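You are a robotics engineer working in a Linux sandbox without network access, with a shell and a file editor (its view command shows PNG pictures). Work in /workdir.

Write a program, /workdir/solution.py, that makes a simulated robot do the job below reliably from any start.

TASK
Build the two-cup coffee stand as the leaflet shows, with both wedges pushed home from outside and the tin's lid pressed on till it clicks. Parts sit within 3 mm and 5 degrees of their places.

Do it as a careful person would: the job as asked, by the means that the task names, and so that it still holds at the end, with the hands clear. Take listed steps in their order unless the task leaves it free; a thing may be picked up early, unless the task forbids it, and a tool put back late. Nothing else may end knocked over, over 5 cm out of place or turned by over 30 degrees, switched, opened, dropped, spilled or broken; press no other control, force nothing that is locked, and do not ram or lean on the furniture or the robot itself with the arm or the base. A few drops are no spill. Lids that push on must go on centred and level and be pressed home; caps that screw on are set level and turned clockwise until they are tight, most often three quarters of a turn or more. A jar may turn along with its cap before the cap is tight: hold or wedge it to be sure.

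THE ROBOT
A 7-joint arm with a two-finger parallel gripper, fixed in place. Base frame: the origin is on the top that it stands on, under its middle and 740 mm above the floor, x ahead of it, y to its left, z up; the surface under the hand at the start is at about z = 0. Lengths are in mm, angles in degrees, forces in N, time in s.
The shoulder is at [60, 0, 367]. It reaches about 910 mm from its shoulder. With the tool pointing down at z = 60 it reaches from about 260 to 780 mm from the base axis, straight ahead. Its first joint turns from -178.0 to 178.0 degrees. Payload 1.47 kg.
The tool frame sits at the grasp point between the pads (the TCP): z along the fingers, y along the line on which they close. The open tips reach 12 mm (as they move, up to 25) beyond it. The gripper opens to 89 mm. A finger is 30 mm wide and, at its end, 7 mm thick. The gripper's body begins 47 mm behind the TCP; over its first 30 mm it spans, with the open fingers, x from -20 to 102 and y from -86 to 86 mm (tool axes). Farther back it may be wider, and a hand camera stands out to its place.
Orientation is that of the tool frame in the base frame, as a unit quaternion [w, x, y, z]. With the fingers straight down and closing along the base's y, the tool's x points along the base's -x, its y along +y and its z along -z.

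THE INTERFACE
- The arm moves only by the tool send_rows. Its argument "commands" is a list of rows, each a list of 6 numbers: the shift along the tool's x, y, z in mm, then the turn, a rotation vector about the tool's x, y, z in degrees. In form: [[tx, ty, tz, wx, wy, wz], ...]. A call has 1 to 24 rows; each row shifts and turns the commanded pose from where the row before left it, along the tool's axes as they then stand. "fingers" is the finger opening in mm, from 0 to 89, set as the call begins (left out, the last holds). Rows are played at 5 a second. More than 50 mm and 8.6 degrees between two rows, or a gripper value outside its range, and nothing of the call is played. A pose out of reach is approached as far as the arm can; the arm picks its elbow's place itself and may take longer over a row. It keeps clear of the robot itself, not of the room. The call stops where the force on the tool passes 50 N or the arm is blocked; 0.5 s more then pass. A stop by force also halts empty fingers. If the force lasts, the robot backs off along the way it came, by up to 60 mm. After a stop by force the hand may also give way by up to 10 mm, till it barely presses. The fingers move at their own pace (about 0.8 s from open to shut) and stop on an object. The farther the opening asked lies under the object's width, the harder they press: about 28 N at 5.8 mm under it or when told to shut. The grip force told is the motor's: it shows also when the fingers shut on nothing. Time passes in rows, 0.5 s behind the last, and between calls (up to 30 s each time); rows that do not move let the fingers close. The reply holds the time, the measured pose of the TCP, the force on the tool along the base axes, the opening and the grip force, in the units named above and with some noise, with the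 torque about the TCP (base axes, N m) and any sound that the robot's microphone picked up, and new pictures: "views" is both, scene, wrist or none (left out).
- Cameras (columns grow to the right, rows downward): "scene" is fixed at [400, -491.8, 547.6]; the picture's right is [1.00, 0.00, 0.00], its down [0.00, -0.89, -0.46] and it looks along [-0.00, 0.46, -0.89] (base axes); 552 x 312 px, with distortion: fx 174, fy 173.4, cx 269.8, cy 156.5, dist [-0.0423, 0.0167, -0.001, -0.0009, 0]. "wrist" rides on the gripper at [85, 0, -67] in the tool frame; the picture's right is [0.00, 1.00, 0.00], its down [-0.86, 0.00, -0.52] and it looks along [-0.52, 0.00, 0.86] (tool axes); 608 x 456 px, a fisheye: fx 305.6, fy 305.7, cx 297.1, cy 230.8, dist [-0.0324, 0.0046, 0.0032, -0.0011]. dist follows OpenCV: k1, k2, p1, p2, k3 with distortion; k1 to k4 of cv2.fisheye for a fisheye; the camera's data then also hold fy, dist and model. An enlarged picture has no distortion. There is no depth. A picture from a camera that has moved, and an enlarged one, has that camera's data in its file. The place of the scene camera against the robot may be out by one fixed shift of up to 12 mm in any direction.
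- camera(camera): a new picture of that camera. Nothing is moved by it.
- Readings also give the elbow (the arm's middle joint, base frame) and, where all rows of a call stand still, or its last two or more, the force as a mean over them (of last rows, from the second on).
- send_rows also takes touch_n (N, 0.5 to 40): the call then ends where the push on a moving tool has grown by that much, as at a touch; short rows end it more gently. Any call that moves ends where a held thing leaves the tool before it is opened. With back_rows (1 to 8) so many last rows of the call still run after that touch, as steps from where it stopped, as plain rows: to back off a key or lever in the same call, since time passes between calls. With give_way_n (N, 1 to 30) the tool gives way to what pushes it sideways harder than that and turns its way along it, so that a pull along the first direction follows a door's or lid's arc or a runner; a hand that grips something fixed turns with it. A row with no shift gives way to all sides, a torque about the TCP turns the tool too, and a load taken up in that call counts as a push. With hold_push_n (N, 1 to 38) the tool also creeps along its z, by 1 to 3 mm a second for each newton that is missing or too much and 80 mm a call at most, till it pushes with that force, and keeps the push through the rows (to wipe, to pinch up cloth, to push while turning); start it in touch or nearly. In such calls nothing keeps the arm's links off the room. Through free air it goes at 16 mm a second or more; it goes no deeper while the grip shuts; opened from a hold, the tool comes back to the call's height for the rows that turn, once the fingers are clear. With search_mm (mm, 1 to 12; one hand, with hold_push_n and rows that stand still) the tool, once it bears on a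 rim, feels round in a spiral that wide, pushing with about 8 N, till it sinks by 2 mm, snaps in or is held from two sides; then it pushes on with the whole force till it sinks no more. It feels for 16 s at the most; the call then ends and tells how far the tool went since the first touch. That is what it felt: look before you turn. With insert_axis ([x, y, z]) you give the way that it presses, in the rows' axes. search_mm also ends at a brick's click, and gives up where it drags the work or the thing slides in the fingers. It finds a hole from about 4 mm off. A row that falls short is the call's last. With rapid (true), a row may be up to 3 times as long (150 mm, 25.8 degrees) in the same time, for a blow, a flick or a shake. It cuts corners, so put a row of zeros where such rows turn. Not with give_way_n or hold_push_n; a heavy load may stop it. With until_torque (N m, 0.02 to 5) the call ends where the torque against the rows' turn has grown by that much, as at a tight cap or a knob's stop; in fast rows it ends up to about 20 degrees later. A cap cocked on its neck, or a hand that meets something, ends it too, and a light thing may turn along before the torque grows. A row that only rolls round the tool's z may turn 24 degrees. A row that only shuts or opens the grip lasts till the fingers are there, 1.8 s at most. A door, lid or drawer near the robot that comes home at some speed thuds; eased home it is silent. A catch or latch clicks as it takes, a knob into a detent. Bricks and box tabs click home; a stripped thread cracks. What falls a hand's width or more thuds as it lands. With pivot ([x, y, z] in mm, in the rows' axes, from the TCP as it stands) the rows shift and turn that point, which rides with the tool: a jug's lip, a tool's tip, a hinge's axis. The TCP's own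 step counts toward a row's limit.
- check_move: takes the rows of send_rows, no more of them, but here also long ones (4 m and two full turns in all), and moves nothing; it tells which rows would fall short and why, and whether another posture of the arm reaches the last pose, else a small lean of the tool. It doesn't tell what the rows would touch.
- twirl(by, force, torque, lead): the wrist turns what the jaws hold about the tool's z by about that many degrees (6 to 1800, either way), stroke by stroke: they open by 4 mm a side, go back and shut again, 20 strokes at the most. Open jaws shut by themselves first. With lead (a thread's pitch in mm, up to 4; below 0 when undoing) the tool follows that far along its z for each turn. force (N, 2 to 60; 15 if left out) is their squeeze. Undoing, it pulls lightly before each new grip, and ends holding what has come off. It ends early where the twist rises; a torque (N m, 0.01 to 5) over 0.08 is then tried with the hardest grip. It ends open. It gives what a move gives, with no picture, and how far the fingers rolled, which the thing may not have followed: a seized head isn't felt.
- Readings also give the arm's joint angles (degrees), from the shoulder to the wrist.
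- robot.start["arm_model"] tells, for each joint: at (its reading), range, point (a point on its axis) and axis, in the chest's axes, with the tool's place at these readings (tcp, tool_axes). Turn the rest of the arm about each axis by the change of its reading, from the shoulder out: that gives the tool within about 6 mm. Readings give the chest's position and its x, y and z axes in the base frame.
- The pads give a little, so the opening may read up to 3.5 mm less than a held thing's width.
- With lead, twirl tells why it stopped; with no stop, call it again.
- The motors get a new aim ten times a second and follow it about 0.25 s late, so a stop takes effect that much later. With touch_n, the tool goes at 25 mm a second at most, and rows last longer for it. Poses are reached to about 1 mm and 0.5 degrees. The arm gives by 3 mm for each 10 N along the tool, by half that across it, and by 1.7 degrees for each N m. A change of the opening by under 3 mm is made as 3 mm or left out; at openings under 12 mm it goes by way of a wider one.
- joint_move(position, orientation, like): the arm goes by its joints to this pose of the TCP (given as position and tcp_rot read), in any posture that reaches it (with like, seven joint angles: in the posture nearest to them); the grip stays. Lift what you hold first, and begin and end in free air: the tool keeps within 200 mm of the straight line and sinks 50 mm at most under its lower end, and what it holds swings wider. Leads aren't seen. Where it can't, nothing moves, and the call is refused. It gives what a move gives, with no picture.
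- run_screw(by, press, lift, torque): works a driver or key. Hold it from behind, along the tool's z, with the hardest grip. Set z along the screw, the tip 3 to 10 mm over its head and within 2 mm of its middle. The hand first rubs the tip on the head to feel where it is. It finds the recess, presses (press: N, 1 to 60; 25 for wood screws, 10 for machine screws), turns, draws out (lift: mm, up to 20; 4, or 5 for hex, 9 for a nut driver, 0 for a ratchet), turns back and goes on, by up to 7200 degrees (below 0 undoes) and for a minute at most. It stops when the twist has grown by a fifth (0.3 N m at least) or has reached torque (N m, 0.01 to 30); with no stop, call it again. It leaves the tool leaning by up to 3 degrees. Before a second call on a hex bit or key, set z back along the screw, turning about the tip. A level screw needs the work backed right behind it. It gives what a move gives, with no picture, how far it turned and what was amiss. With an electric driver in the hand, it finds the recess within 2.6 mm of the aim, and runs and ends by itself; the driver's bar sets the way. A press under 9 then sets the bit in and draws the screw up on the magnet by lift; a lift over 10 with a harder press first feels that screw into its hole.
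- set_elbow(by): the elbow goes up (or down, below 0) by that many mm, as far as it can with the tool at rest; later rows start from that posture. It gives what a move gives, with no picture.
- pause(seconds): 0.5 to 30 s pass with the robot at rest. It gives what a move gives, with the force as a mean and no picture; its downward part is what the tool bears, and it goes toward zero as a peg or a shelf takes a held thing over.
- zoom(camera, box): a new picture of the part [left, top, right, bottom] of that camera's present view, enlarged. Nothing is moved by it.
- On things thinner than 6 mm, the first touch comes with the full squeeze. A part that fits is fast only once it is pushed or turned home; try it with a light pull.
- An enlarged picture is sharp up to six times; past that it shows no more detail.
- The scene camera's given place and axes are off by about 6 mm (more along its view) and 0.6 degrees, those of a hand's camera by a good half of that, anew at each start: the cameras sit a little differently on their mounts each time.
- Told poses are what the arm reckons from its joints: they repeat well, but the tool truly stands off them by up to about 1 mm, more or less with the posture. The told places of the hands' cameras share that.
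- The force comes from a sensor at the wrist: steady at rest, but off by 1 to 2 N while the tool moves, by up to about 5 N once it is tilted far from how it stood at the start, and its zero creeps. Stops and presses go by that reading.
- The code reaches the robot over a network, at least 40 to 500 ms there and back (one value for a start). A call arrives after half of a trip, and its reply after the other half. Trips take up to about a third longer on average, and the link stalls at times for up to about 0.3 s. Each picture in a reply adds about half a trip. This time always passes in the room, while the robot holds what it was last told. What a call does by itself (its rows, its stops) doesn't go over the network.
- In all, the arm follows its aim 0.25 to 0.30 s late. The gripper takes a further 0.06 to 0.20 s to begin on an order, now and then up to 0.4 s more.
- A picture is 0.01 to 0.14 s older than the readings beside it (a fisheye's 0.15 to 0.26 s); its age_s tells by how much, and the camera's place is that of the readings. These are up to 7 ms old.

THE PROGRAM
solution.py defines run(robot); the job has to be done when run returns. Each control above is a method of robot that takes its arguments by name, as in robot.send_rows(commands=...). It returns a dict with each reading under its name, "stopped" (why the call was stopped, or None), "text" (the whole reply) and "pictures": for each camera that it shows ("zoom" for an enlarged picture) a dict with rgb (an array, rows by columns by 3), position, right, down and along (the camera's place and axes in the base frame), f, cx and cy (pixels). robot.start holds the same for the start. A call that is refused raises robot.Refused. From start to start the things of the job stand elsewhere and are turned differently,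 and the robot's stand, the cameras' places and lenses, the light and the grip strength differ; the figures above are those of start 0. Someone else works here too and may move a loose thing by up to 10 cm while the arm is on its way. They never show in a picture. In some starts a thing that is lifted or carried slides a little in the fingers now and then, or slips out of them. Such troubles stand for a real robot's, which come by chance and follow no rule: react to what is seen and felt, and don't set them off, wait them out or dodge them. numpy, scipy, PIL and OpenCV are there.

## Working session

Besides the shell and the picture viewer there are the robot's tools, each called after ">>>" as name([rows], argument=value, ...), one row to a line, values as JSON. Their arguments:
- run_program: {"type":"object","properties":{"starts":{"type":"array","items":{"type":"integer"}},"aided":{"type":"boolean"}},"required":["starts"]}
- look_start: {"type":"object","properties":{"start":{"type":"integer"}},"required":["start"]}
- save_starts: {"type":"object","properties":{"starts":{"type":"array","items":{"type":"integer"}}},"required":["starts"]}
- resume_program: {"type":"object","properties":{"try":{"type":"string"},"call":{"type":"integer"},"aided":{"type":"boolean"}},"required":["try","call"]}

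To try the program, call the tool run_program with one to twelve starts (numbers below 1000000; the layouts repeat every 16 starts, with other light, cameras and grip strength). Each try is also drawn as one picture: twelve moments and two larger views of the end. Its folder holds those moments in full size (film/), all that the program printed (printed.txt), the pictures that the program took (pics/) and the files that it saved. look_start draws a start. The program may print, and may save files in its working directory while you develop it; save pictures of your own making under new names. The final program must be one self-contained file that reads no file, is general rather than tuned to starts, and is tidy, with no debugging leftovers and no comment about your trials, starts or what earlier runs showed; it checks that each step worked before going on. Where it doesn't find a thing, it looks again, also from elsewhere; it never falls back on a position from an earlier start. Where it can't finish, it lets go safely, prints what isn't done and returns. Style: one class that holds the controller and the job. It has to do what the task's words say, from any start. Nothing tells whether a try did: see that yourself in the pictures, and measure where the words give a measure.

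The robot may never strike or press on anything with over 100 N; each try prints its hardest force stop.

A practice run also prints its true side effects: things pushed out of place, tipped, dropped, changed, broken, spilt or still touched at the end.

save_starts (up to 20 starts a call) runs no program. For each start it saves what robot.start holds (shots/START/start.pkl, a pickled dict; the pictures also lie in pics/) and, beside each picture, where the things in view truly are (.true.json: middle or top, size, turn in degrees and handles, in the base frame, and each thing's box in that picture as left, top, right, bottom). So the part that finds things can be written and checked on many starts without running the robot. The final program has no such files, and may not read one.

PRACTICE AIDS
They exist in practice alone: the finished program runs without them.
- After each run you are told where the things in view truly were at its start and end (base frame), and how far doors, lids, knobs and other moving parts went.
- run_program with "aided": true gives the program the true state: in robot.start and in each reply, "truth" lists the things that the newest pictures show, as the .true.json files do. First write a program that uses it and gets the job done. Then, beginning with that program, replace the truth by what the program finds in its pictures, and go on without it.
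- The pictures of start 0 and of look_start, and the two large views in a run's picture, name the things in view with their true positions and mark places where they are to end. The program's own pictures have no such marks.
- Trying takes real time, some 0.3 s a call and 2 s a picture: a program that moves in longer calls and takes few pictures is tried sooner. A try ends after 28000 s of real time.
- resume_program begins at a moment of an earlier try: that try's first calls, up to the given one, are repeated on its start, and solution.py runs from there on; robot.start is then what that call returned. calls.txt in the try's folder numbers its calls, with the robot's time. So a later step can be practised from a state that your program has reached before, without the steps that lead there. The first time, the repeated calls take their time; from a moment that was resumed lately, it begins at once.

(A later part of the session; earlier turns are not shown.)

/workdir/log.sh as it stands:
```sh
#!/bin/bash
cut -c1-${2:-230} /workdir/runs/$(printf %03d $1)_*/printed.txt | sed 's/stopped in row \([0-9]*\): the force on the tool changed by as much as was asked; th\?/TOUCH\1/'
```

```bash
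cd /workdir && ./log.sh 24 | sed 's/ q\[[^]]*\]//' | grep -v "send_ {} p\|joint {}" | awk '/== 12/,/== 14/' | grep -v touch_n; ./log.sh 24 | awk '/== 17/,0' | grep -v "send_ {} p\|joint {}"
```

```text
== 12 wedge: call 424 t 607.2 cpu 0
 grip wedge #1 lean 0 yaw -131 spin 0 room 16.0
   #425 t608.8 send_ {'fingers': 30.0} p[296.1, -215.8, 296.3] F[-0.1, -0.3, -0.1] w29.6/0.1  
 v92 wedge ok 0.98 at [ 320.26 -500.14   -0.25  -41.25   -0.2     0.  ] d [ 0.07  0.63 -0.   -0.   -0.   -0.48] (0.1s)
 v93 wedge ok 0.96 at [ 319.94 -500.17   -0.25  -40.69   -0.2     0.  ] d [-0.23 -0.23  0.    0.    0.    0.57] (0.0s)
   #433 t620.6 send_ {'fingers': 0.0} p[314.4, -494.7, 39.8] F[-0.1, -0.3, 0.3] w16.0/27.9  
 v94 held wedge ok 0.94 at [328.15 -60.58 253.84 -90.02  -0.16  -0.1 ] d [-0.12  0.2   0.03  0.   -0.02  0.28] (0.1s)
 v95 upright ok 0.87 at [ 336.83 -115.13   27.22    0.11    0.26   -0.06] d [ 0.24  0.08  0.   -0.   -0.    0.01] (0.0s)
 v96 held wedge ok 0.93 at [328.27 -60.52 215.83 -89.97  -0.16  -0.02] d [ 0.28 -0.49 -0.04 -0.   -0.05 -0.08] (0.1s)
   #445 t638.1 send_ {'fingers': 23.0} p[328.5, -73.7, 244.2] F[-0.1, 0.5, 0.0] w23.2/0.7  
   #447 t640.9 send_ {'fingers': 30.0} p[328.5, -74.6, 269.3] F[0.0, -0.2, -0.1] w30.0/0.1  
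 v97 wedge ok 0.97 at [327.15 -76.53 202.75 -89.68   0.05  -0.09] d [-5.46 -1.29  0.03  0.16  0.11  0.21] (0.1s)
   #450 t644.3 send_ {'fingers': 80.0} p[329.2, -74.4, 323.8] F[0.1, -0.2, 0.1] w79.6/0.1  
   #454 t649.9 send_ {'fingers': 72.6} p[328.3, -85.3, 231.0] F[-0.2, -0.6, 0.2] w72.4/0.5  
   #455 t651.0 send_ {'fingers': 65.4} p[328.5, -88.4, 232.1] F[0.2, -0.6, 0.6] w65.9/1.0  
   #456 t652.1 send_ {'fingers': 58.900000000000006} p[328.4, -91.1, 233.6] F[-0.2, 0.9, 1.2] w62.3/7.6  
   #457 t653.2 send_ {'fingers': 55.3} p[328.3, -92.9, 234.6] F[-0.7, 0.9, 2.9] w58.3/8.5  
   #458 t654.3 send_ {'fingers': 51.3} p[328.3, -94.9, 235.0] F[-0.7, 1.8, 2.8] w55.3/8.0  
   #459 t655.5 send_ {'fingers': 48.3} p[328.6, -96.7, 235.4] F[-0.9, 0.9, 3.5] w52.1/7.9  
   #460 t657.1 send_ {'fingers': 45.1} p[328.7, -98.6, 236.0] F[-0.9, 1.1, 2.6] w49.6/11.2  
   #461 t658.2 send_ {'fingers': 42.6} p[328.8, -99.9, 235.9] F[-0.9, 1.1, 2.6] w49.6/15.4  
   #462 t659.5 send_ {'fingers': 55.6} p[328.7, -99.8, 234.8] F[0.2, -0.1, 0.0] w55.7/0.1  
   #464 t662.2 send_ {'fingers': 46.7} p[328.5, -98.5, 239.9] F[0.1, -0.6, -0.1] w46.7/0.1  
   #465 t663.3 send_ {'fingers': 37.7} p[328.5, -102.3, 240.2] F[-0.2, 1.3, -1.5] w44.8/18.9  
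   #466 t669.2 send_ {'fingers': 35.8} p[328.7, -103.9, 240.6] F[0.1, 0.7, -1.8] w43.5/16.5  
   #467 t675.1 send_ {'fingers': 34.5} p[328.4, -104.6, 241.2] F[0.0, 1.0, -0.8] w42.0/22.7  
   #468 t681.0 send_ {'fingers': 33.0} p[328.4, -104.7, 241.1] F[0.2, 0.7, -1.4] w40.9/19.3  
   #469 t687.0 send_ {'fingers': 31.9} p[328.4, -105.3, 241.2] F[-0.2, 0.9, -1.4] w39.5/16.6  
   #470 t692.8 send_ {'fingers': 30.5} p[328.3, -106.1, 241.1] F[0.3, 1.1, -0.9] w37.6/22.1  
   #471 t698.8 send_ {'fingers': 28.6} p[328.4, -106.9, 241.1] F[0.3, 1.0, -1.2] w36.5/18.4  
   #472 t704.7 send_ {'fingers': 27.5} p[328.5, -107.2, 241.1] F[0.5, 0.0, 0.0] w33.6/17.3  
   #473 t710.6 send_ {'fingers': 0.0} p[328.6, -107.3, 241.1] F[0.3, 0.0, -0.1] w33.6/28.1  
SQ 33.6 28.1
   #474 t712.1 send_ {'fingers': 43.6} p[328.3, -107.7, 242.2] F[-0.1, -0.3, 0.0] w43.1/0.1  
 v98 wedge ok 1.00 at [ 327.89 -105.67  202.45  -90.48    0.39    0.02] d [-0.31 -0.6  -0.3   0.27  0.45 -0.6 ] (0.1s)
   #477 t714.8 send_ {'fingers': 43.1} p[328.8, -107.1, 306.1] F[0.0, -0.1, -0.1] w43.1/0.0  
== 13 wedge: call 477 t 714.8 cpu 1
 grip wedge #0 lean 0 yaw -173 spin 0 room 25.0
   #478 t716.2 send_ {'fingers': 30.0} p[328.8, -107.1, 306.1] F[-0.1, -0.2, -0.1] w30.4/0.1  
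 v99 wedge ok 0.98 at [ 120.65 -560.35    0.29   97.45   -0.01   -0.18] d [-0.21 -0.51 -0.    0.   -0.    0.66] (0.1s)
 v100 wedge ok 0.96 at [ 120.98 -559.71    0.29   97.48   -0.01   -0.18] d [ 0.6  -0.41 -0.    0.   -0.    0.03] (0.0s)
   #486 t729.5 send_ {'fingers': 0.0} p[121.4, -568.5, 40.7] F[-0.2, -0.3, 0.1] w16.0/28.3  
 v101 held wedge ok 0.93 at [ 327.41 -370.81  252.43   89.86   -0.07   -0.4 ] d [-0.52  0.66  0.06  0.05  0.05 -0.22] (0.1s)
 v102 upright ok 0.78 at [ 335.65 -315.08   27.     -0.08    0.7     0.04] d [ 0.24 -0.02  0.   -0.    0.    0.01] (0.0s)
 v103 held wedge ok 0.96 at [ 328.33 -371.24  215.58   89.82   -0.06    0.26] d [ 0.02 -0.36 -0.03 -0.01  0.04  0.2 ] (0.1s)
   #498 t747.9 send_ {'fingers': 23.0} p[328.8, -355.6, 243.9] F[-0.3, -0.5, -0.1] w23.2/0.5  
   #500 t750.8 send_ {'fingers': 30.0} p[329.5, -355.9, 268.9] F[-0.1, 0.0, 0.0] w30.0/0.1  
 v104 wedge ok 1.00 at [ 326.81 -354.46  202.6    89.59    0.08    1.21] d [-6.28  1.83  0.    0.51  0.11 -0.33] (0.1s)
   #503 t754.1 send_ {'fingers': 80.0} p[329.7, -355.9, 324.2] F[-0.2, -0.2, 0.0] w80.0/0.0  
   #507 t759.7 send_ {'fingers': 73.0} p[329.2, -345.7, 230.4] F[-0.2, 0.3, 0.1] w73.2/0.1  
   #508 t760.9 send_ {'fingers': 66.2} p[329.0, -342.3, 231.0] F[-0.4, 0.2, 0.0] w66.3/0.5  
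   #509 t762.0 send_ {'fingers': 59.3} p[328.8, -339.8, 232.8] F[-1.0, -1.0, 1.3] w62.3/6.7  
   #510 t763.1 send_ {'fingers': 55.3} p[328.8, -337.4, 234.0] F[-0.8, -1.9, 2.5] w58.3/8.2  
   #511 t764.2 send_ {'fingers': 51.3} p[328.8, -335.4, 234.5] F[-1.0, -0.8, 3.8] w54.3/8.4  
   #512 t765.9 send_ {'fingers': 47.3} p[329.0, -332.7, 235.1] F[-1.2, -0.9, 3.1] w50.7/7.7  
   #513 t767.6 send_ {'fingers': 43.7} p[329.1, -331.6, 234.7] F[-1.1, -0.2, 3.9] w46.0/6.8  
   #514 t769.0 send_ {'fingers': 52.0} p[329.2, -331.3, 233.6] F[-0.2, 0.0, 0.1] w51.7/0.0  
   #516 t772.0 send_ {'fingers': 42.7} p[329.3, -329.5, 239.9] F[-0.1, 0.2, 0.2] w43.5/1.9  
   #517 t773.1 send_ {'fingers': 34.5} p[329.0, -325.4, 240.0] F[-0.2, -0.9, -1.1] w39.1/12.9  
   #518 t774.2 send_ {'fingers': 30.1} p[328.9, -323.4, 240.4] F[-0.3, -1.3, -1.2] w37.6/23.0  
   #519 t780.1 send_ {'fingers': 28.6} p[329.0, -323.4, 240.4] F[-0.2, -1.1, -1.2] w35.9/18.9  
   #520 t786.1 send_ {'fingers': 26.9} p[328.9, -322.7, 240.6] F[-0.1, 0.7, -2.7] w33.6/19.4  
   #521 t792.0 send_ {'fingers': 0.0} p[328.9, -322.6, 240.6] F[-0.2, 0.0, -2.8] w33.6/27.7  
SQ 33.6 27.7
   #522 t793.5 send_ {'fingers': 43.6} p[329.0, -322.9, 240.9] F[-0.1, -0.2, 0.1] w43.1/0.0  
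 v105 wedge ok 0.99 at [ 327.42 -324.11  202.16   89.94    0.03    0.34] d [ 0.06  1.26 -0.45 -0.36  0.07  0.02] (0.1s)
   #525 t796.2 send_ {'fingers': 43.1} p[329.0, -322.8, 305.9] F[0.0, -0.1, -0.1] w43.1/0.1  
== 14 crest: call 525 t 796.2 cpu 2
== 17 sock: call 639 t 969.5 cpu 8
 grip sock #0 lean 0 yaw -180 spin 0 room 8.5
   #640 t971.0 send_ {'fingers': 30.0} p[296.6, -261.3, 303.2] F[0.1, -0.2, -0.1] w30.0/0.2 q[-43, -21, -4, 142, -2, 59, -46]  
 v127 sock ok 0.98 at [ 459.97 -542.16  110.     -0.04    0.      0.  ] d [ 0.47 -0.16 -0.    0.    0.   -0.04] (0.1s)
   #646 t979.7 send_ {'touch_n': 4} p[401.9, -542.0, 160.5] F[-0.1, -0.1, 0.3] w30.0/0.1 q[-57, 44, -1, 81, 1, 55, -58]  
   #647 t981.6 send_ {'touch_n': 4} p[402.1, -542.6, 135.1] F[-0.1, -0.3, 0.4] w30.0/0.1 q[-57, 46, -1, 82, 1, 52, -58]  
 v128 sock ok 0.86 at [ 460.66 -542.13  110.     -0.04    0.      0.  ] d [0.69 0.03 0.   0.   0.   0.  ] (0.0s)
   #649 t983.6 send_ {'fingers': 0.0} p[402.1, -542.5, 135.3] F[0.0, -0.3, 0.3] w11.6/27.9 q[-57, 46, -1, 82, 1, 52, -58]  
   REFUSED joint_move it found no way there; nothing moved [ 238. -170.  375.] [-44. -47.   0. 147.  -0.  80. -44.]
   REFUSED joint_move it found no way there; nothing moved [ 238. -170.  375.] [-44. -47.   0. 147.  -0.  80. -44.]
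 v129 held sock ok 0.87 at [ 297.07 -170.71  349.29   -0.08    0.32   -0.01] d [ 0.19 -0.31 -0.03 -0.01  0.04  0.21] (0.1s)
   #659 t997.6 send_ {'touch_n': 4} p[238.1, -170.4, 344.0] F[-0.2, -0.3, 0.3] w11.6/27.9 q[-23, -50, -16, 152, -12, 77, -30]  
 v130 collar ok 1.00 at [ 297.09 -170.35  190.56 -179.83   -0.33    0.09] d [-0.06 -0.39  0.    0.    0.    0.  ] (0.0s)
 v131 held sock ok 0.87 at [ 296.8  -170.03  318.8     0.14   -0.06    0.02] d [-0.16  0.27  0.26  0.02 -0.21  0.08] (0.1s)
   #662 t999.5 send_ {'touch_n': 6} p[238.5, -170.8, 338.4] F[-0.1, 0.1, 0.1] w11.6/27.6 q[-23, -50, -16, 153, -13, 76, -30]  
   #663 t1000.6 send_ {'touch_n': 6} p[238.7, -170.8, 335.0] F[-0.2, 0.1, -0.2] w11.6/27.7 q[-23, -50, -16, 153, -13, 75, -30]  
   #664 t1001.7 send_ {'touch_n': 6} p[238.6, -170.7, 332.8] F[-0.3, 0.2, 0.0] w11.6/28.4 q[-23, -50, -17, 154, -13, 75, -30]  
   #665 t1002.8 send_ {'touch_n': 6} p[238.7, -171.0, 330.5] F[-0.1, -0.1, -0.1] w11.6/27.2 q[-23, -49, -17, 154, -13, 74, -30]  
   #666 t1008.3 send_ {'touch_n': 4} p[238.3, -170.6, 249.3] F[-0.2, -0.1, 0.0] w11.6/27.7 q[-24, -45, -20, 165, -16, 59, -30]  
   #667 t1010.1 send_ {'touch_n': 4} p[238.8, -170.7, 236.1] F[0.1, -0.1, 0.5] w11.6/28.2 q[-24, -43, -21, 167, -17, 55, -30]  
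  before press [ 0.44  0.17 -1.4   0.16 -0.06  0.02] (4,) {}
   #668 t1011.4 send_ {'touch_n': 4} p[239.2, -171.1, 235.9] F[-0.5, 0.4, 1.4] w11.6/28.1 q[-24, -43, -21, 167, -17, 55, -30] TOUCH4 
  after press [ 0.84 -0.23 -1.6   0.16 -0.06  0.02]
   #669 t1012.7 send_ {'fingers': 19.0} p[239.2, -171.2, 235.8] F[0.0, 0.0, 0.3] w19.2/0.0 q[-24, -43, -21, 166, -17, 55, -30]  
   #671 t1015.5 send_ {'fingers': 30.0} p[238.6, -170.3, 260.7] F[-0.1, 0.0, 0.1] w30.4/0.1 q[-24, -46, -20, 164, -16, 61, -30]  
 v132 sock ok 0.98 at [ 297.63 -171.05  211.42   -0.02    0.02   -0.  ] d [ 0.42 -0.73 -0.14 -0.    0.02  0.01] (0.1s)
   #674 t1018.3 send_ {'fingers': 30.4} p[238.3, -170.1, 315.4] F[0.0, 0.1, 0.2] w30.4/0.1 q[-23, -49, -17, 156, -14, 72, -30]  
== 18 sock: call 674 t 1018.3 cpu 8
 grip sock #4 lean -25 yaw -180 spin 0 room 9.9
   #675 t1019.5 send_ {'fingers': 30.0} p[238.3, -170.1, 315.4] F[0.1, 0.0, 0.1] w30.4/0.1 q[-23, -49, -17, 156, -14, 72, -30]  
 v133 sock ok 0.99 at [ 460.15 -628.44  110.     -0.05   -0.     -0.  ] d [ 0.65 -0.44  0.   -0.   -0.   -0.05] (0.1s)
   #680 t1027.4 send_ {'touch_n': 4} p[380.8, -628.6, 155.6] F[0.1, 0.0, 0.1] w30.4/0.1 q[-70, 53, 2, 71, 29, 51, -86]  
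   #681 t1029.3 send_ {'touch_n': 4} p[391.6, -628.6, 133.1] F[0.1, 0.1, 0.5] w30.4/0.0 q[-69, 56, 2, 70, 29, 49, -86]  
 v134 sock ok 0.97 at [ 460.12 -627.76  110.     -0.06   -0.     -0.  ] d [-0.03  0.67 -0.    0.    0.   -0.  ] (0.0s)
   #683 t1031.1 send_ {'fingers': 0.0} p[391.4, -628.7, 132.9] F[0.1, 0.0, 0.4] w11.6/27.9 q[-69, 56, 2, 70, 29, 49, -86]  
   REFUSED joint_move it found no way there; nothing moved [ 228. -260.  372.] [-74. -42.   0. 149.  26.  67. -83.]
   REFUSED joint_move it found no way there; nothing moved [ 228. -260.  372.] [-74. -42.   0. 149.  26.  67. -83.]
 v135 held sock ok 0.96 at [ 297.04 -260.57  349.4     0.23    0.56    0.07] d [ 0.68 -0.6   0.03  0.03 -0.03  0.31] (0.1s)
   #693 t1045.0 send_ {'touch_n': 4} p[228.2, -260.5, 340.1] F[-0.1, -0.1, 0.0] w11.6/27.6 q[-84, -41, 9, 153, 34, 66, -91]  
 v136 collar MISS 0.00 at [ 297.02 -261.22  190.62  150.18   -0.27    0.19] d [ 0. -0.  0.  0.  0.  0.] (0.0s)
 v137 held sock ok 0.97 at [ 296.98 -259.85  317.74    0.38    0.32    0.1 ] d [-0.28 -0.15  0.16  0.09 -0.12  0.24] (0.1s)
   #696 t1046.8 send_ {'touch_n': 6} p[228.0, -261.5, 334.9] F[0.0, -0.1, -0.1] w11.6/27.8 q[-84, -41, 9, 154, 35, 65, -91]  
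   #697 t1047.9 send_ {'touch_n': 6} p[227.9, -261.8, 331.8] F[0.0, -0.1, 0.0] w11.6/28.3 q[-84, -41, 9, 154, 35, 64, -92]  
   #698 t1049.0 send_ {'touch_n': 6} p[229.2, -260.7, 329.7] F[-0.1, -0.1, 0.0] w11.6/27.7 q[-84, -41, 9, 155, 35, 64, -92]  
   #699 t1050.1 send_ {'touch_n': 6} p[227.8, -261.6, 327.6] F[0.0, 0.0, -0.1] w11.6/28.1 q[-84, -40, 9, 155, 35, 63, -92]  
   #700 t1055.6 send_ {'touch_n': 4} p[228.4, -261.2, 244.9] F[-0.1, 0.0, -0.1] w11.6/27.9 q[-81, -32, 11, 163, 42, 48, -100]  
   #701 t1057.3 send_ {'touch_n': 4} p[228.0, -261.6, 232.3] F[-0.4, 0.1, 2.9] w11.6/27.8 q[-81, -29, 12, 164, 45, 45, -103]  
  before press [ 0.09 -1.29 -1.37 -0.23 -0.51 -0.11] (4,) {}
   #702 t1058.8 send_ {'touch_n': 4} p[227.9, -261.7, 232.4] F[0.0, 0.0, 0.8] w11.6/27.9 q[-81, -29, 12, 164, 45, 45, -103] TOUCH4 
  after press [-0.01 -1.07 -1.27  0.02 -0.51 -0.05]
   #703 t1060.1 send_ {'fingers': 19.0} p[228.0, -261.2, 232.0] F[-0.1, -0.1, 0.1] w18.4/0.0 q[-81, -30, 12, 164, 45, 45, -102]  
   #705 t1063.1 send_ {'fingers': 30.0} p[216.6, -260.9, 254.6] F[0.1, -0.1, -0.3] w29.6/0.0 q[-83, -34, 10, 163, 40, 51, -100]  
 v138 sock ok 0.99 at [ 297.37 -261.56  211.09   -0.17    0.35    0.02] d [ 0.24 -0.35 -0.53  0.02  0.35 -0.15] (0.1s)
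   #708 t1065.9 send_ {'fingers': 29.6} p[193.3, -261.0, 304.2] F[0.0, -0.1, 0.0] w29.6/0.0 q[-87, -41, 6, 158, 34, 63, -98]  
== end: call 708 t 1065.9 cpu 9
```

View /workdir/runs/024_start0/film.png

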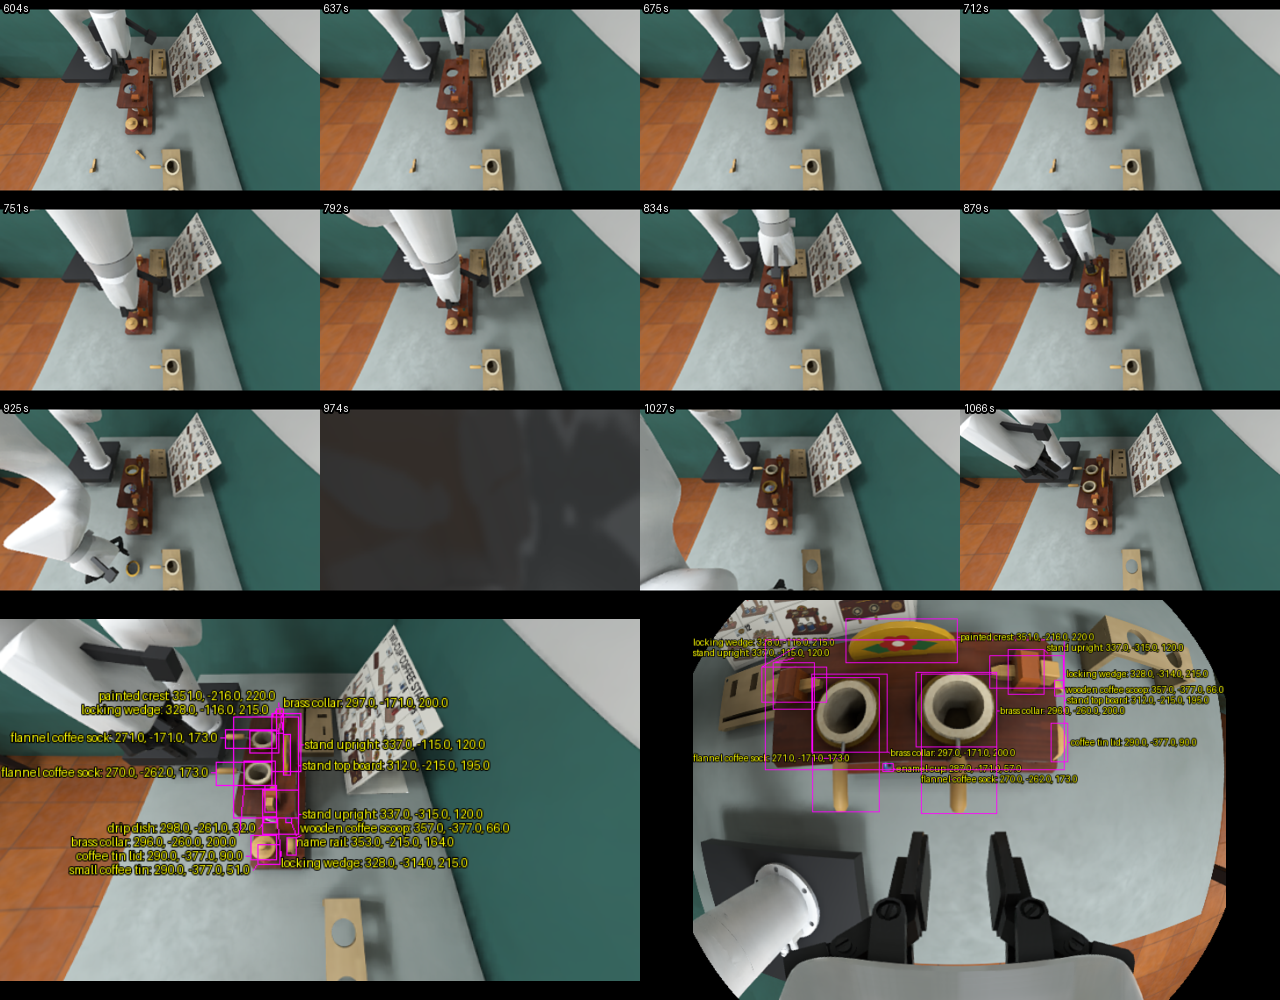

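```bash
cd /workdir && ls && wc -l src/* && cat mk.sh log.sh && cat src/a_geometry.py src/b_vision.py
```

```text
__pycache__
basic.py
eng.py
ikk.py
kin.py
log.sh
m1.py
m2.py
m3.py
m4.py
mk.sh
offline.py
pics
runs
sheet.py
shots
solution.py
src
start0
tmp
tools.py
  315 src/a_geometry.py
   87 src/b_vision.py
  318 src/c_class.py
  314 src/d_job.py
   88 src/dev.py
   56 src/dev_aided.py
   19 src/dev_x1.py
   19 src/dev_x2.py
    4 src/z_run.py
 1220 total
#!/bin/bash
# usage: mk.sh 'RESUME=None;STOP=99;...' [files]
cd /workdir/src
{ cat a_geometry.py b_vision.py c_class.py d_job.py; echo; echo "RESUME=None;STOP=99;VERBOSE=0;SAVE=1;LAYOUT=0;EXTRA=[]"; echo "$1"
python - "$1" <<'P'
import sys,pickle,numpy as np
RESUME=None; exec(sys.argv[1])
if RESUME:
    print('STATE =',open(f'/workdir/runs/{RESUME[0]}/state{RESUME[1]}.pkl','rb').read())
    w=pickle.load(open('/workdir/shots/0/start.pkl','rb'))['pictures']['wrist']
    print('LENS =',{k:np.array(v).tolist() for k,v in w.items() if k!='rgb'})
P
cat dev.py ${2:-dev_aided.py}; } > ../solution.py
python -m py_compile ../solution.py
#!/bin/bash
cut -c1-${2:-230} /workdir/runs/$(printf %03d $1)_*/printed.txt | sed 's/stopped in row \([0-9]*\): the force on the tool changed by as much as was asked; th\?/TOUCH\1/'
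"""Builds the two-cup coffee stand.

Every part is found by its colour, then measured by fitting its edges to enlarged pictures of the wrist camera,
which is first calibrated on the stand's base. A part is measured again in the hand, felt into its seat, and
checked in a last picture. Lengths are in mm, angles in degrees; poses are 4 x 4 matrices in the base frame.
"""
from functools import lru_cache
from types import SimpleNamespace as Record

import cv2
import numpy as np
from numpy.linalg import inv, norm
from scipy.ndimage import gaussian_filter1d
from scipy.spatial import ConvexHull
from scipy.spatial.transform import Rotation


# ---------------------------------------------------------------- poses

def pose(x=0, y=0, z=0, yaw=0, pitch=0, roll=0):
    T = np.eye(4)
    T[:3, :3] = Rotation.from_euler("ZYX", [yaw, pitch, roll], degrees=True).as_matrix()
    T[:3, 3] = x, y, z
    return T


def twist(six):
    """The pose made of a shift and a rotation vector."""
    T = np.eye(4)
    T[:3, :3] = Rotation.from_rotvec(six[3:], degrees=True).as_matrix()
    T[:3, 3] = six[:3]
    return T


def untwist(T):
    return np.r_[T[:3, 3], Rotation.from_matrix(T[:3, :3]).as_rotvec(degrees=True)]


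def apply(T, points):
    return np.asarray(points, float) @ T[:3, :3].T + T[:3, 3]


def shifted(T, by):
    T = T.copy()
    T[:3, 3] += by
    return T


def raised(T, by):
    return shifted(T, [0, 0, by])


def between(A, B, share):
    return A @ twist(share * untwist(inv(A) @ B))


def yaw_of(T):
    return np.degrees(np.arctan2(T[1, 0], T[0, 0]))


def tilt_of(T):
    return np.degrees(np.arccos(np.clip(T[2, 2], -1, 1)))


def wrap(angle):
    return (angle + 180) % 360 - 180


def unit(vectors):
    return vectors / (norm(vectors, axis=-1, keepdims=True) + 1e-12)


def pointing_down(yaw, lean=0):
    """The tool's attitude: camera towards yaw + 180, wrist leaning towards the camera's side."""
    return pose(yaw=yaw, pitch=-lean) @ np.diag([-1., 1., -1., 1.])


def rows_along(start, goal, pace):
    """The rows of send_rows for a straight move."""
    step = untwist(inv(start) @ goal)
    count = int(max(1, np.ceil(norm(step[:3]) / pace), np.ceil(norm(step[3:]) / 8)))
    stops = [between(start, goal, i / count) for i in range(count + 1)]
    return [untwist(inv(a) @ b).tolist() for a, b in zip(stops, stops[1:])]


# ---------------------------------------------------------------- shapes

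def ring(radius, z, x=0, y=0, sides=48):
    angles = np.arange(sides) * 2 * np.pi / sides
    return np.c_[x + radius * np.cos(angles), y + radius * np.sin(angles), np.full(sides, z)]


def lathe(*profile, sides=48):
    return np.vstack([ring(radius, z, sides=sides) for radius, z in profile])


def rect(x0, x1, y0, y1, z, chamfer=0):
    c = chamfer
    corners = [(x0 + c, y0), (x1 - c, y0), (x1, y0 + c), (x1, y1 - c), (x1 - c, y1), (x0 + c, y1), (x0, y1 - c),
               (x0, y0 + c)]
    return np.array([(x, y, z) for x, y in corners[::1 if chamfer else 2]], float)


def box(x0, x1, y0, y1, z0, z1, chamfer=0):
    return np.vstack([rect(x0, x1, y0, y1, z0, chamfer), rect(x0, x1, y0, y1, z1, chamfer)])


def prism(profile, half_width):
    return np.array([(x, side * half_width, z) for x, z in profile for side in (-1, 1)], float)


def depth_outside(points, planes):
    return (points @ planes[:, :3].T + planes[:, 3]).max(axis=1)


def solid(pieces, rims=(), step=1.5):
    """A shape of convex pieces and rims of holes, with points along its edges and the faces that meet there."""
    edges, planes = [], []
    for owner, corners in enumerate(pieces):
        hull = ConvexHull(corners)
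        planes.append(np.unique(hull.equations.round(4), axis=0))
        normals = hull.equations[:, :3]
        for face, (triangle, neighbours) in enumerate(zip(hull.simplices, hull.neighbors)):
            for opposite, other in enumerate(neighbours):
                if other > face and normals[face] @ normals[other] < 0.9999:
                    a, b = corners[np.delete(triangle, opposite)]
                    edges.append([*a, *b, *normals[face], *normals[other], owner])
    for rim in rims:
        up = unit(np.cross(rim[0] - rim.mean(0), rim[1] - rim.mean(0)))
        edges += [[*a, *b, *up, *unit(np.cross(up, b - a)), -1] for a, b in zip(rim, np.roll(rim, -1, 0))]
    edges = np.array(edges)
    counts = np.maximum(1, np.round(norm(edges[:, 3:6] - edges[:, :3], axis=1) / step)).astype(int)
    share = np.concatenate([(np.arange(n) + 0.5) / n for n in counts])[:, None]
    edges = np.repeat(edges, counts, axis=0)
    points = edges[:, :3] * (1 - share) + edges[:, 3:6] * share
    keep = np.ones(len(points), bool)
    for owner, piece in enumerate(planes):
        keep &= np.isin(edges[:, 12], (owner, -1)) | (depth_outside(points, piece) > 0.2)
    edges, corners = edges[keep], np.vstack(pieces)
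    middle = (corners.min(0) + corners.max(0)) / 2
    return Record(points=points[keep], along=unit(edges[:, 3:6] - edges[:, :3]), face=edges[:, 6:9],
                  other_face=edges[:, 9:12], rim=edges[:, 12] < 0, planes=planes, pieces=pieces, corners=corners,
                  middle=middle, radius=norm(corners - middle, axis=1).max())


def hidden(points, eye, planes, margin):
    """Which points the convex piece, grown by margin, hides from the eye."""
    slope = (eye - points) @ planes[:, :3].T
    cut = (margin - points @ planes[:, :3].T - planes[:, 3]) / np.where(np.abs(slope) < 1e-9, 1e-9, slope)
    return np.where(slope < 0, cut, 0).max(1).clip(min=0) < np.where(slope >= 0, cut, 1).min(1).clip(max=1)


def gap(shape_a, A, shape_b, B, enough):
    """About how far two shapes are apart, up to enough."""
    least = enough
    if norm(apply(A, shape_a.middle) - apply(B, shape_b.middle)) > shape_a.radius + shape_b.radius + enough:
        return least
    for one, other, T in ((shape_a, shape_b, inv(B) @ A), (shape_b, shape_a, inv(A) @ B)):
        points = apply(T, one.points[::1 + len(one.points) // 700])
        for corners, planes in zip(other.pieces, other.planes):
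            near = points[((points > corners.min(0) - least) & (points < corners.max(0) + least)).all(1)]
            if len(near):
                least = min(least, depth_outside(near, planes).min())
    return least


def tip_reach(opening):
    """How far the finger tips stand beyond the TCP."""
    return 55 * np.sqrt(1 - (0.645 - (89 - opening) / 110) ** 2) - 29.6


@lru_cache(None)
def hand_shape(opening, with_camera=True):
    tip, y = tip_reach(opening), opening / 2
    linkage = [(y + 2, tip - 42), (y + 16, tip - 42), (y + 43, tip - 72), (y + 43, tip - 86), (30, -95), (20, -55)]
    finger = [box(-15, 15, y, y + 7, tip - 42, tip), box(-9, 9, y + 7, y + 12.5, tip - 45, tip - 10),
              prism(linkage, 13)[:, [1, 0, 2]]]
    pieces = finger + [piece * [1, -1, 1] for piece in finger]
    pieces.append(np.vstack([rect(-23, 23, -51, 51, -49), rect(-36, 36, -54, 54, -150), rect(-38, 38, -38, 38, -170)]))
    if with_camera:
        pieces += [prism([(36, -135), (36, -115), (72, -78), (92, -62), (104, -72), (112, -95), (90, -108)], 16),
                   box(-62, -33, -22, 22, -128, -84), lathe((46, -170), (46, -295), sides=12)]
    return solid(pieces, step=5)


# The parts' own axes are those they have on the stand: x to its back, z up.
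def base_shape():
    rims = [ring(36.5, 0, -18, y) for y in (-10, 80)] + [rect(4.4, 39.6, y - 9.6, y + 9.6, 0) for y in (-65, 135)]
    return solid([box(-67.5, 67.5, -165, 165, -25, 0, 8)], rims + [ring(28.2, 0, -24, -126), ring(5.8, 0, 40, -126, 24)])


def board_shape():
    rims = [ring(26.5, 14, -15.5, y) for y in (-45, 45)] + [rect(1, 30, y - 9.6, y + 9.6, 14) for y in (-100, 100)]
    return solid([box(-57.5, 57.5, -130, 130, 0, 14, 7)], rims + [rect(35, 42, -20.5, 20.5, 14)])


def upright_shape():
    pieces = [box(-17, 17, -9, 9, -16, 0), prism([(-29, 0), (-29, 23), (-17, 51.5), (29, 51.5), (29, 0)], 9),
              box(-17, 29, -9, 9, 51.5, 107), prism([(-17, 107), (-29, 137), (-29, 161.5), (11.5, 161.5), (11.5, 107)], 9),
              box(11.5, 20.6, -9, 9, 107, 133.4), box(20.6, 29, -9, 9, 107, 161.5),
              np.vstack([box(-23, 5, -9, 9, 161.5, 199), rect(-20.5, 2.5, -6.5, 6.5, 203)])]
    hole = np.array([(-14.6, 9, 174.3), (-14.6, 9, 189.3), (-3.6, 9, 189.3), (-3.6, 9, 174.3)])
    return solid(pieces, [hole, hole[::-1] * [1, -1, 1]])


def crest_shape():
    arc = [(45 * np.cos(a), 7.4 + 39.7 * np.sin(a)) for a in np.linspace(0, np.pi, 15)]
    return solid([prism([(-45, 0), (45, 0)] + arc, 3)[:, [1, 0, 2]], box(-3, 3, -20, 20, -12, 0)])


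def sock_shape():
    handle = np.vstack([ring(r, x, 9, 0, 16) for r, x in ((4, -40), (6, -43), (6, -77), (4, -80))])[:, [2, 1, 0]]
    return solid([lathe((27, 0), (27, 3), (24, 4.5)), handle], [ring(19.4, 4.5)])


SHAPES = {
    "base": base_shape(),
    "dish": solid([lathe((34, 0), (35, 15))], [ring(31.9, 15)]),
    "cup": solid([lathe((27.5, 0), (28, 58)), box(-49, -28, -3, 3, 18, 48)], [ring(24.9, 58)]),
    "tin": solid([lathe((27, 0), (27, 62))], [ring(23.9, 62)]),
    "scoop": solid([lathe((5, 0), (5, 81), sides=24),
                    lathe((17, -4.9), (15, 5.1), (7.9, 11.2), sides=32)[:, [2, 1, 0]] + [0, 0, 97.6]]),
    "lid": solid([lathe((28, 6), (28, 10.2)), lathe((8, 10.2), (10.1, 26.2), (3, 28), sides=24),
                  lathe((23, 0), (23.5, 6))]),
    "upright": upright_shape(),
    "rail": solid([box(-4, 4, -126, 126, 20, 48), box(-4, 4, -90.5, 90.5, 0, 20), box(-4, 4, 109.5, 126, 0, 20),
                   box(-4, 4, -126, -109.5, 0, 20)]),
    "board": board_shape(),
    "wedge": solid([box(-15.8, -0.2, -6.8, 6.8, 0.2, 23.8),
                    np.vstack([prism([(-1, 0), (-1, 12.8), (29.1, 0), (29.1, 9.6)], 5.1), prism([(36.2, 0), (36.2, 7.1)], 3)])],
                   step=1),
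    "crest": crest_shape(),
    "collar": solid([lathe((30, 12), (30, 21)), lathe((24.7, 0), (26, 12))], [ring(22.9, 21)]),
    "sock": sock_shape(),
    "parts rack": solid([box(-20, 100, -140, 140, -12, 10)], step=5),
    "sock rack": solid([box(-35, 35, -100, 100, -110, 0)], step=5),
    "robot": solid([box(-142, 152, -142, 232, 62, 112), box(-110, 110, -100, 190, 0, 62),
                    lathe((70, 112), (70, 430), sides=16) + [60, 0, 0]], step=8),
}
ROUND = ("dish", "tin", "lid", "collar")
BASE_TOP = 27.8
SHOULDER = np.array([60., 0., 367.])

# Each part's kind and its place, seen from the middle of the base's top, in the leaflet's order.
STEPS = [
    ("dish", pose(-18, 80, -3.3)), ("dish", pose(-18, -10, -3.3)),
    ("cup", pose(-18, 80, -0.2)), ("cup", pose(-18, -10, -0.2)),
    ("tin", pose(-24, -126, -8)),
    ("scoop", pose(40, -126, -18)), ("lid", pose(-24, -126, 48)),
    ("upright", pose(22, -65, 0)), ("upright", pose(22, 135, 0)),
    ("rail", pose(38, 35, 113.5)),
    ("board", pose(-2.5, 35, 161.5)),
    ("wedge", pose(12.9, 144, 175.5, -90)), ("wedge", pose(12.9, -74, 175.5, 90)),
    ("crest", pose(36, 35, 175.5)),
    ("collar", pose(-18, 80, 163.5)), ("collar", pose(-18, -10, 163.5)),
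    ("sock", pose(-18, 80, 184.5)), ("sock", pose(-18, -10, 184.5)),
]

# How a kind goes in: from what height over its seat, below what height nothing can catch it any more,
# the height of its leading end in its own axes, and the push that sends it home.
FITS = {
    "dish": Record(depth=3.5, inside=1.8, lead=0, push=4),
    "cup": Record(depth=12, inside=5, lead=0, push=4),
    "tin": Record(depth=8, inside=5, lead=0, push=8),
    "scoop": Record(depth=18, inside=14, lead=0, push=6),
    "lid": Record(depth=6, inside=4.5, lead=0, push=38),
    "upright": Record(depth=16, inside=12, lead=-16, push=20),
    "rail": Record(depth=48, inside=22, lead=10, push=15),
    "board": Record(depth=42, inside=30, lead=0, push=15),
    "crest": Record(depth=12, inside=8, lead=-12, push=15),
    "collar": Record(depth=12, inside=7, lead=0, push=15),
    "sock": Record(depth=92, inside=10, lead=0, push=4),
}
SEARCH = [(0, 0), (0, 0)] + [spot[:2] for radius, sides in ((0.8, 6), (1.6, 10)) for spot in ring(radius, 0, sides=sides)]


def grips_for(kind):
    """The ways to hold a kind, best first. Those that are not final serve only to fetch it to a better spot."""
    def ways(tips, width, opening, yaws, leans=(0,), cost=0, final=True):
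        return [Record(T=pose(*tips) @ pointing_down(yaw, lean) @ pose(z=-tip_reach(width - 2)), width=width,
                       opening=opening, lean=lean, final=final,
                       cost=cost + abs(lean) / 3 + (0 if kind in ROUND else 4 * rank))
                for rank, yaw in enumerate(yaws) for lean in leans]

    around = range(0, 360, 15)
    steep = (20, -20, 30, -30, 40, -40, 50, -50)
    if kind == "dish":
        grips = ways((0, 0, 7), 70, 84, around) + ways((0, 0, 8), 70, 84, around, (-15, 15, -25, 25), 30, False)
    elif kind == "cup":
        grips = ways((0, 0, 30), 56, 72, (0, 180), (0, 15, -15, 30, -30))
    elif kind == "tin":
        grips = ways((0, 0, 32), 54, 72, around, (0, 15, -15, 30, -30))
    elif kind == "scoop":
        grips = ways((3.1, 0, 84), 16, 32, (90, -90))
    elif kind == "lid":
        grips = ways((0, 0, 12), 20, 36, around) + ways((0, 0, 18), 20, 36, around, (20, -20, 30, -30), 30, False)
    elif kind == "upright":
        grips = ways((-9, 0, 170), 18, 36, (180, 0))
    elif kind == "rail":
        grips = ways((0, 30, 28), 8, 26, (-90,)) + ways((0, -30, 28), 8, 26, (90,))
    elif kind == "board":
        grips = (ways((-15.5, 0, 2), 46, 60, (180, 0)) + ways((-21.5, 0, 9.5), 41, 60, (180,), (25,), 30, False)
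                 + ways((-9.5, 0, 9.5), 41, 60, (0,), (25,), 34, False))
    elif kind == "wedge":
        grips = (ways((-8, 0, 14.5), 16, 30, (90, -90)) + ways((-8, 0, 15), 14, 30, (0, 180), (0,) + steep, 30, False)
                 + ways((-8, 0, 18), 16, 30, (90, -90), steep[:4], 36, False)
                 + ways((16, 0, 12), 10, 26, (180,), (30, 40), 45, False)
                 + ways((16, 0, 14), 10, 26, (0,), (-40, -52), 45, False))
    elif kind == "crest":
        grips = ways((0, 0, 22), 6, 24, (90, -90))
    elif kind == "collar":
        grips = ways((0, 0, 13), 60, 76, around) + ways((0, 0, 12), 60, 76, around, (-15, 15, -25, 25, -32, 32), 30, False)
    else:
        grips = ways((-58, 0, 0), 12, 30, (180, 0), (0, -15, 15, -25, 25))
    return sorted(grips, key=lambda grip: grip.cost)


# ---------------------------------------------------------------- pictures

def camera_pose(picture):
    T = np.eye(4)
    T[:3, :3] = Rotation.from_matrix(np.c_[picture["right"], picture["down"], picture["along"]]).as_matrix()
    T[:3, 3] = picture["position"]
    return T


def project(lens, camera, points):
    """The pixels of points, through the fisheye or in an enlarged picture."""
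    local = (np.asarray(points, float) - camera[:3, 3]) @ camera[:3, :3]
    flat, depth = local[..., :2], local[..., 2:]
    if lens.get("model") == "fisheye":
        angle = np.arctan2(norm(flat, axis=-1, keepdims=True), depth)
        flat = unit(flat) * angle * np.polyval([*lens["dist"][::-1], 1], angle ** 2)
    else:
        flat = flat / np.maximum(depth, 1)
    return flat * [lens["f"], lens.get("fy", lens["f"])] + [lens["cx"], lens["cy"]]


def inside(view, pixels, border=5):
    return ((pixels > border) & (pixels < np.array(view.rgb.shape[1::-1]) - 1 - border)).all(-1)


def sample(image, pixels):
    pixels = pixels.astype(np.float32)
    return cv2.remap(image, pixels[..., 0], pixels[..., 1], cv2.INTER_LINEAR, borderMode=cv2.BORDER_REPLICATE)


def outline(shape, T, view, blockers):
    """The edge points of a shape that the view shows, and the directions across and along the edges."""
    eye = apply(inv(T), view.camera[:3, 3])
    sight = unit(eye - shape.points)
    facing, other = (sight * shape.face).sum(1), (sight * shape.other_face).sum(1)
    crease = (facing > 0) & (other > 0) & ((shape.face * shape.other_face).sum(1) < 0.6)
    across = np.cross(shape.along, sight)
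    seen = np.flatnonzero(np.where(shape.rim, facing > 0.05, (facing * other < 0) | crease)
                          & (norm(across, axis=1) > 0.2) & (apply(T, shape.points)[:, 2] > -0.5)
                          & inside(view, project(view.lens, view.camera, apply(T, shape.points))))
    for planes in shape.planes:
        seen = seen[~hidden(shape.points[seen], eye, planes, -0.15)]
    for blocker, B, margin in blockers:
        points, eye = apply(inv(B) @ T, shape.points[seen]), apply(inv(B), view.camera[:3, 3])
        near = np.flatnonzero(norm(np.cross(unit(points - eye), blocker.middle - eye), axis=1) < blocker.radius + margin)
        covered = np.zeros(len(seen), bool)
        for planes in blocker.planes if len(near) else ():
            covered[near] |= hidden(points[near], eye, planes, margin)
        seen = seen[~covered]
    return shape.points[seen], unit(across[seen]), shape.along[seen]


def edge_offsets(view, points, across, along, doubt):
    """How far across each edge point the likeliest edge of the picture lies, and how clear that is."""
    step = 0.1
    offsets = np.arange(-2.5 * doubt - 0.5, 2.5 * doubt + 0.51, step)
    lines = points[:, None] + offsets[:, None] * across[:, None]
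    colours = np.mean([sample(view.log, project(view.lens, view.camera, lines + side * along[:, None]))
                       for side in (-0.5, 0, 0.5)], axis=0)
    blur = max(0.12, 0.7 * np.median(norm(points - view.camera[:3, 3], axis=1)) / view.lens["f"]) / step
    slope = gaussian_filter1d(colours, blur, axis=1, order=1) * blur * 2.5
    light = slope.mean(2)
    strength = np.sqrt(light ** 2 + 3 * ((slope - light[..., None]) ** 2).sum(2))
    middle = strength[:, 1:-1]
    peak = (middle > strength[:, :-2]) & (middle >= strength[:, 2:]) & (middle > 0.025)
    score = peak * middle / (middle + 0.1) * np.exp(-0.5 * (offsets[1:-1] / doubt) ** 2)
    best = score.argmax(1) + 1
    before, top, after = (strength[np.arange(len(best)), best + i] for i in (-1, 0, 1))
    between_steps = np.clip(0.5 * (before - after) / (before - 2 * top + after - 1e-9), -0.5, 0.5)
    return offsets[best] + step * between_steps, score.max(1)


def edge_maps(view, pixel_size):
    """For eight directions, how clear an edge runs across it near each pixel; and the maps' scale."""
    scale = min(1.0, pixel_size / 0.5)
    image = cv2.GaussianBlur(cv2.resize(view.log, None, fx=scale, fy=scale, interpolation=cv2.INTER_AREA), (0, 0), 0.8)
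    light = image.mean(2, keepdims=True)
    image = np.dstack([light, 1.7 * (image - light)])
    dx, dy = cv2.Sobel(image, -1, 1, 0) / 3, cv2.Sobel(image, -1, 0, 1) / 3
    slopes = [norm(np.float32(np.cos(a)) * dx + np.float32(np.sin(a)) * dy, axis=2) for a in np.arange(8) * np.pi / 8]
    maps = []
    for i in range(8):
        strength = np.maximum(slopes[i] - slopes[(i + 4) % 8] - 0.015, 0)
        maps.append(cv2.GaussianBlur(cv2.dilate(strength / (strength + 0.07), np.ones((3, 3))), (0, 0), 1))
    return np.array(maps), scale
```

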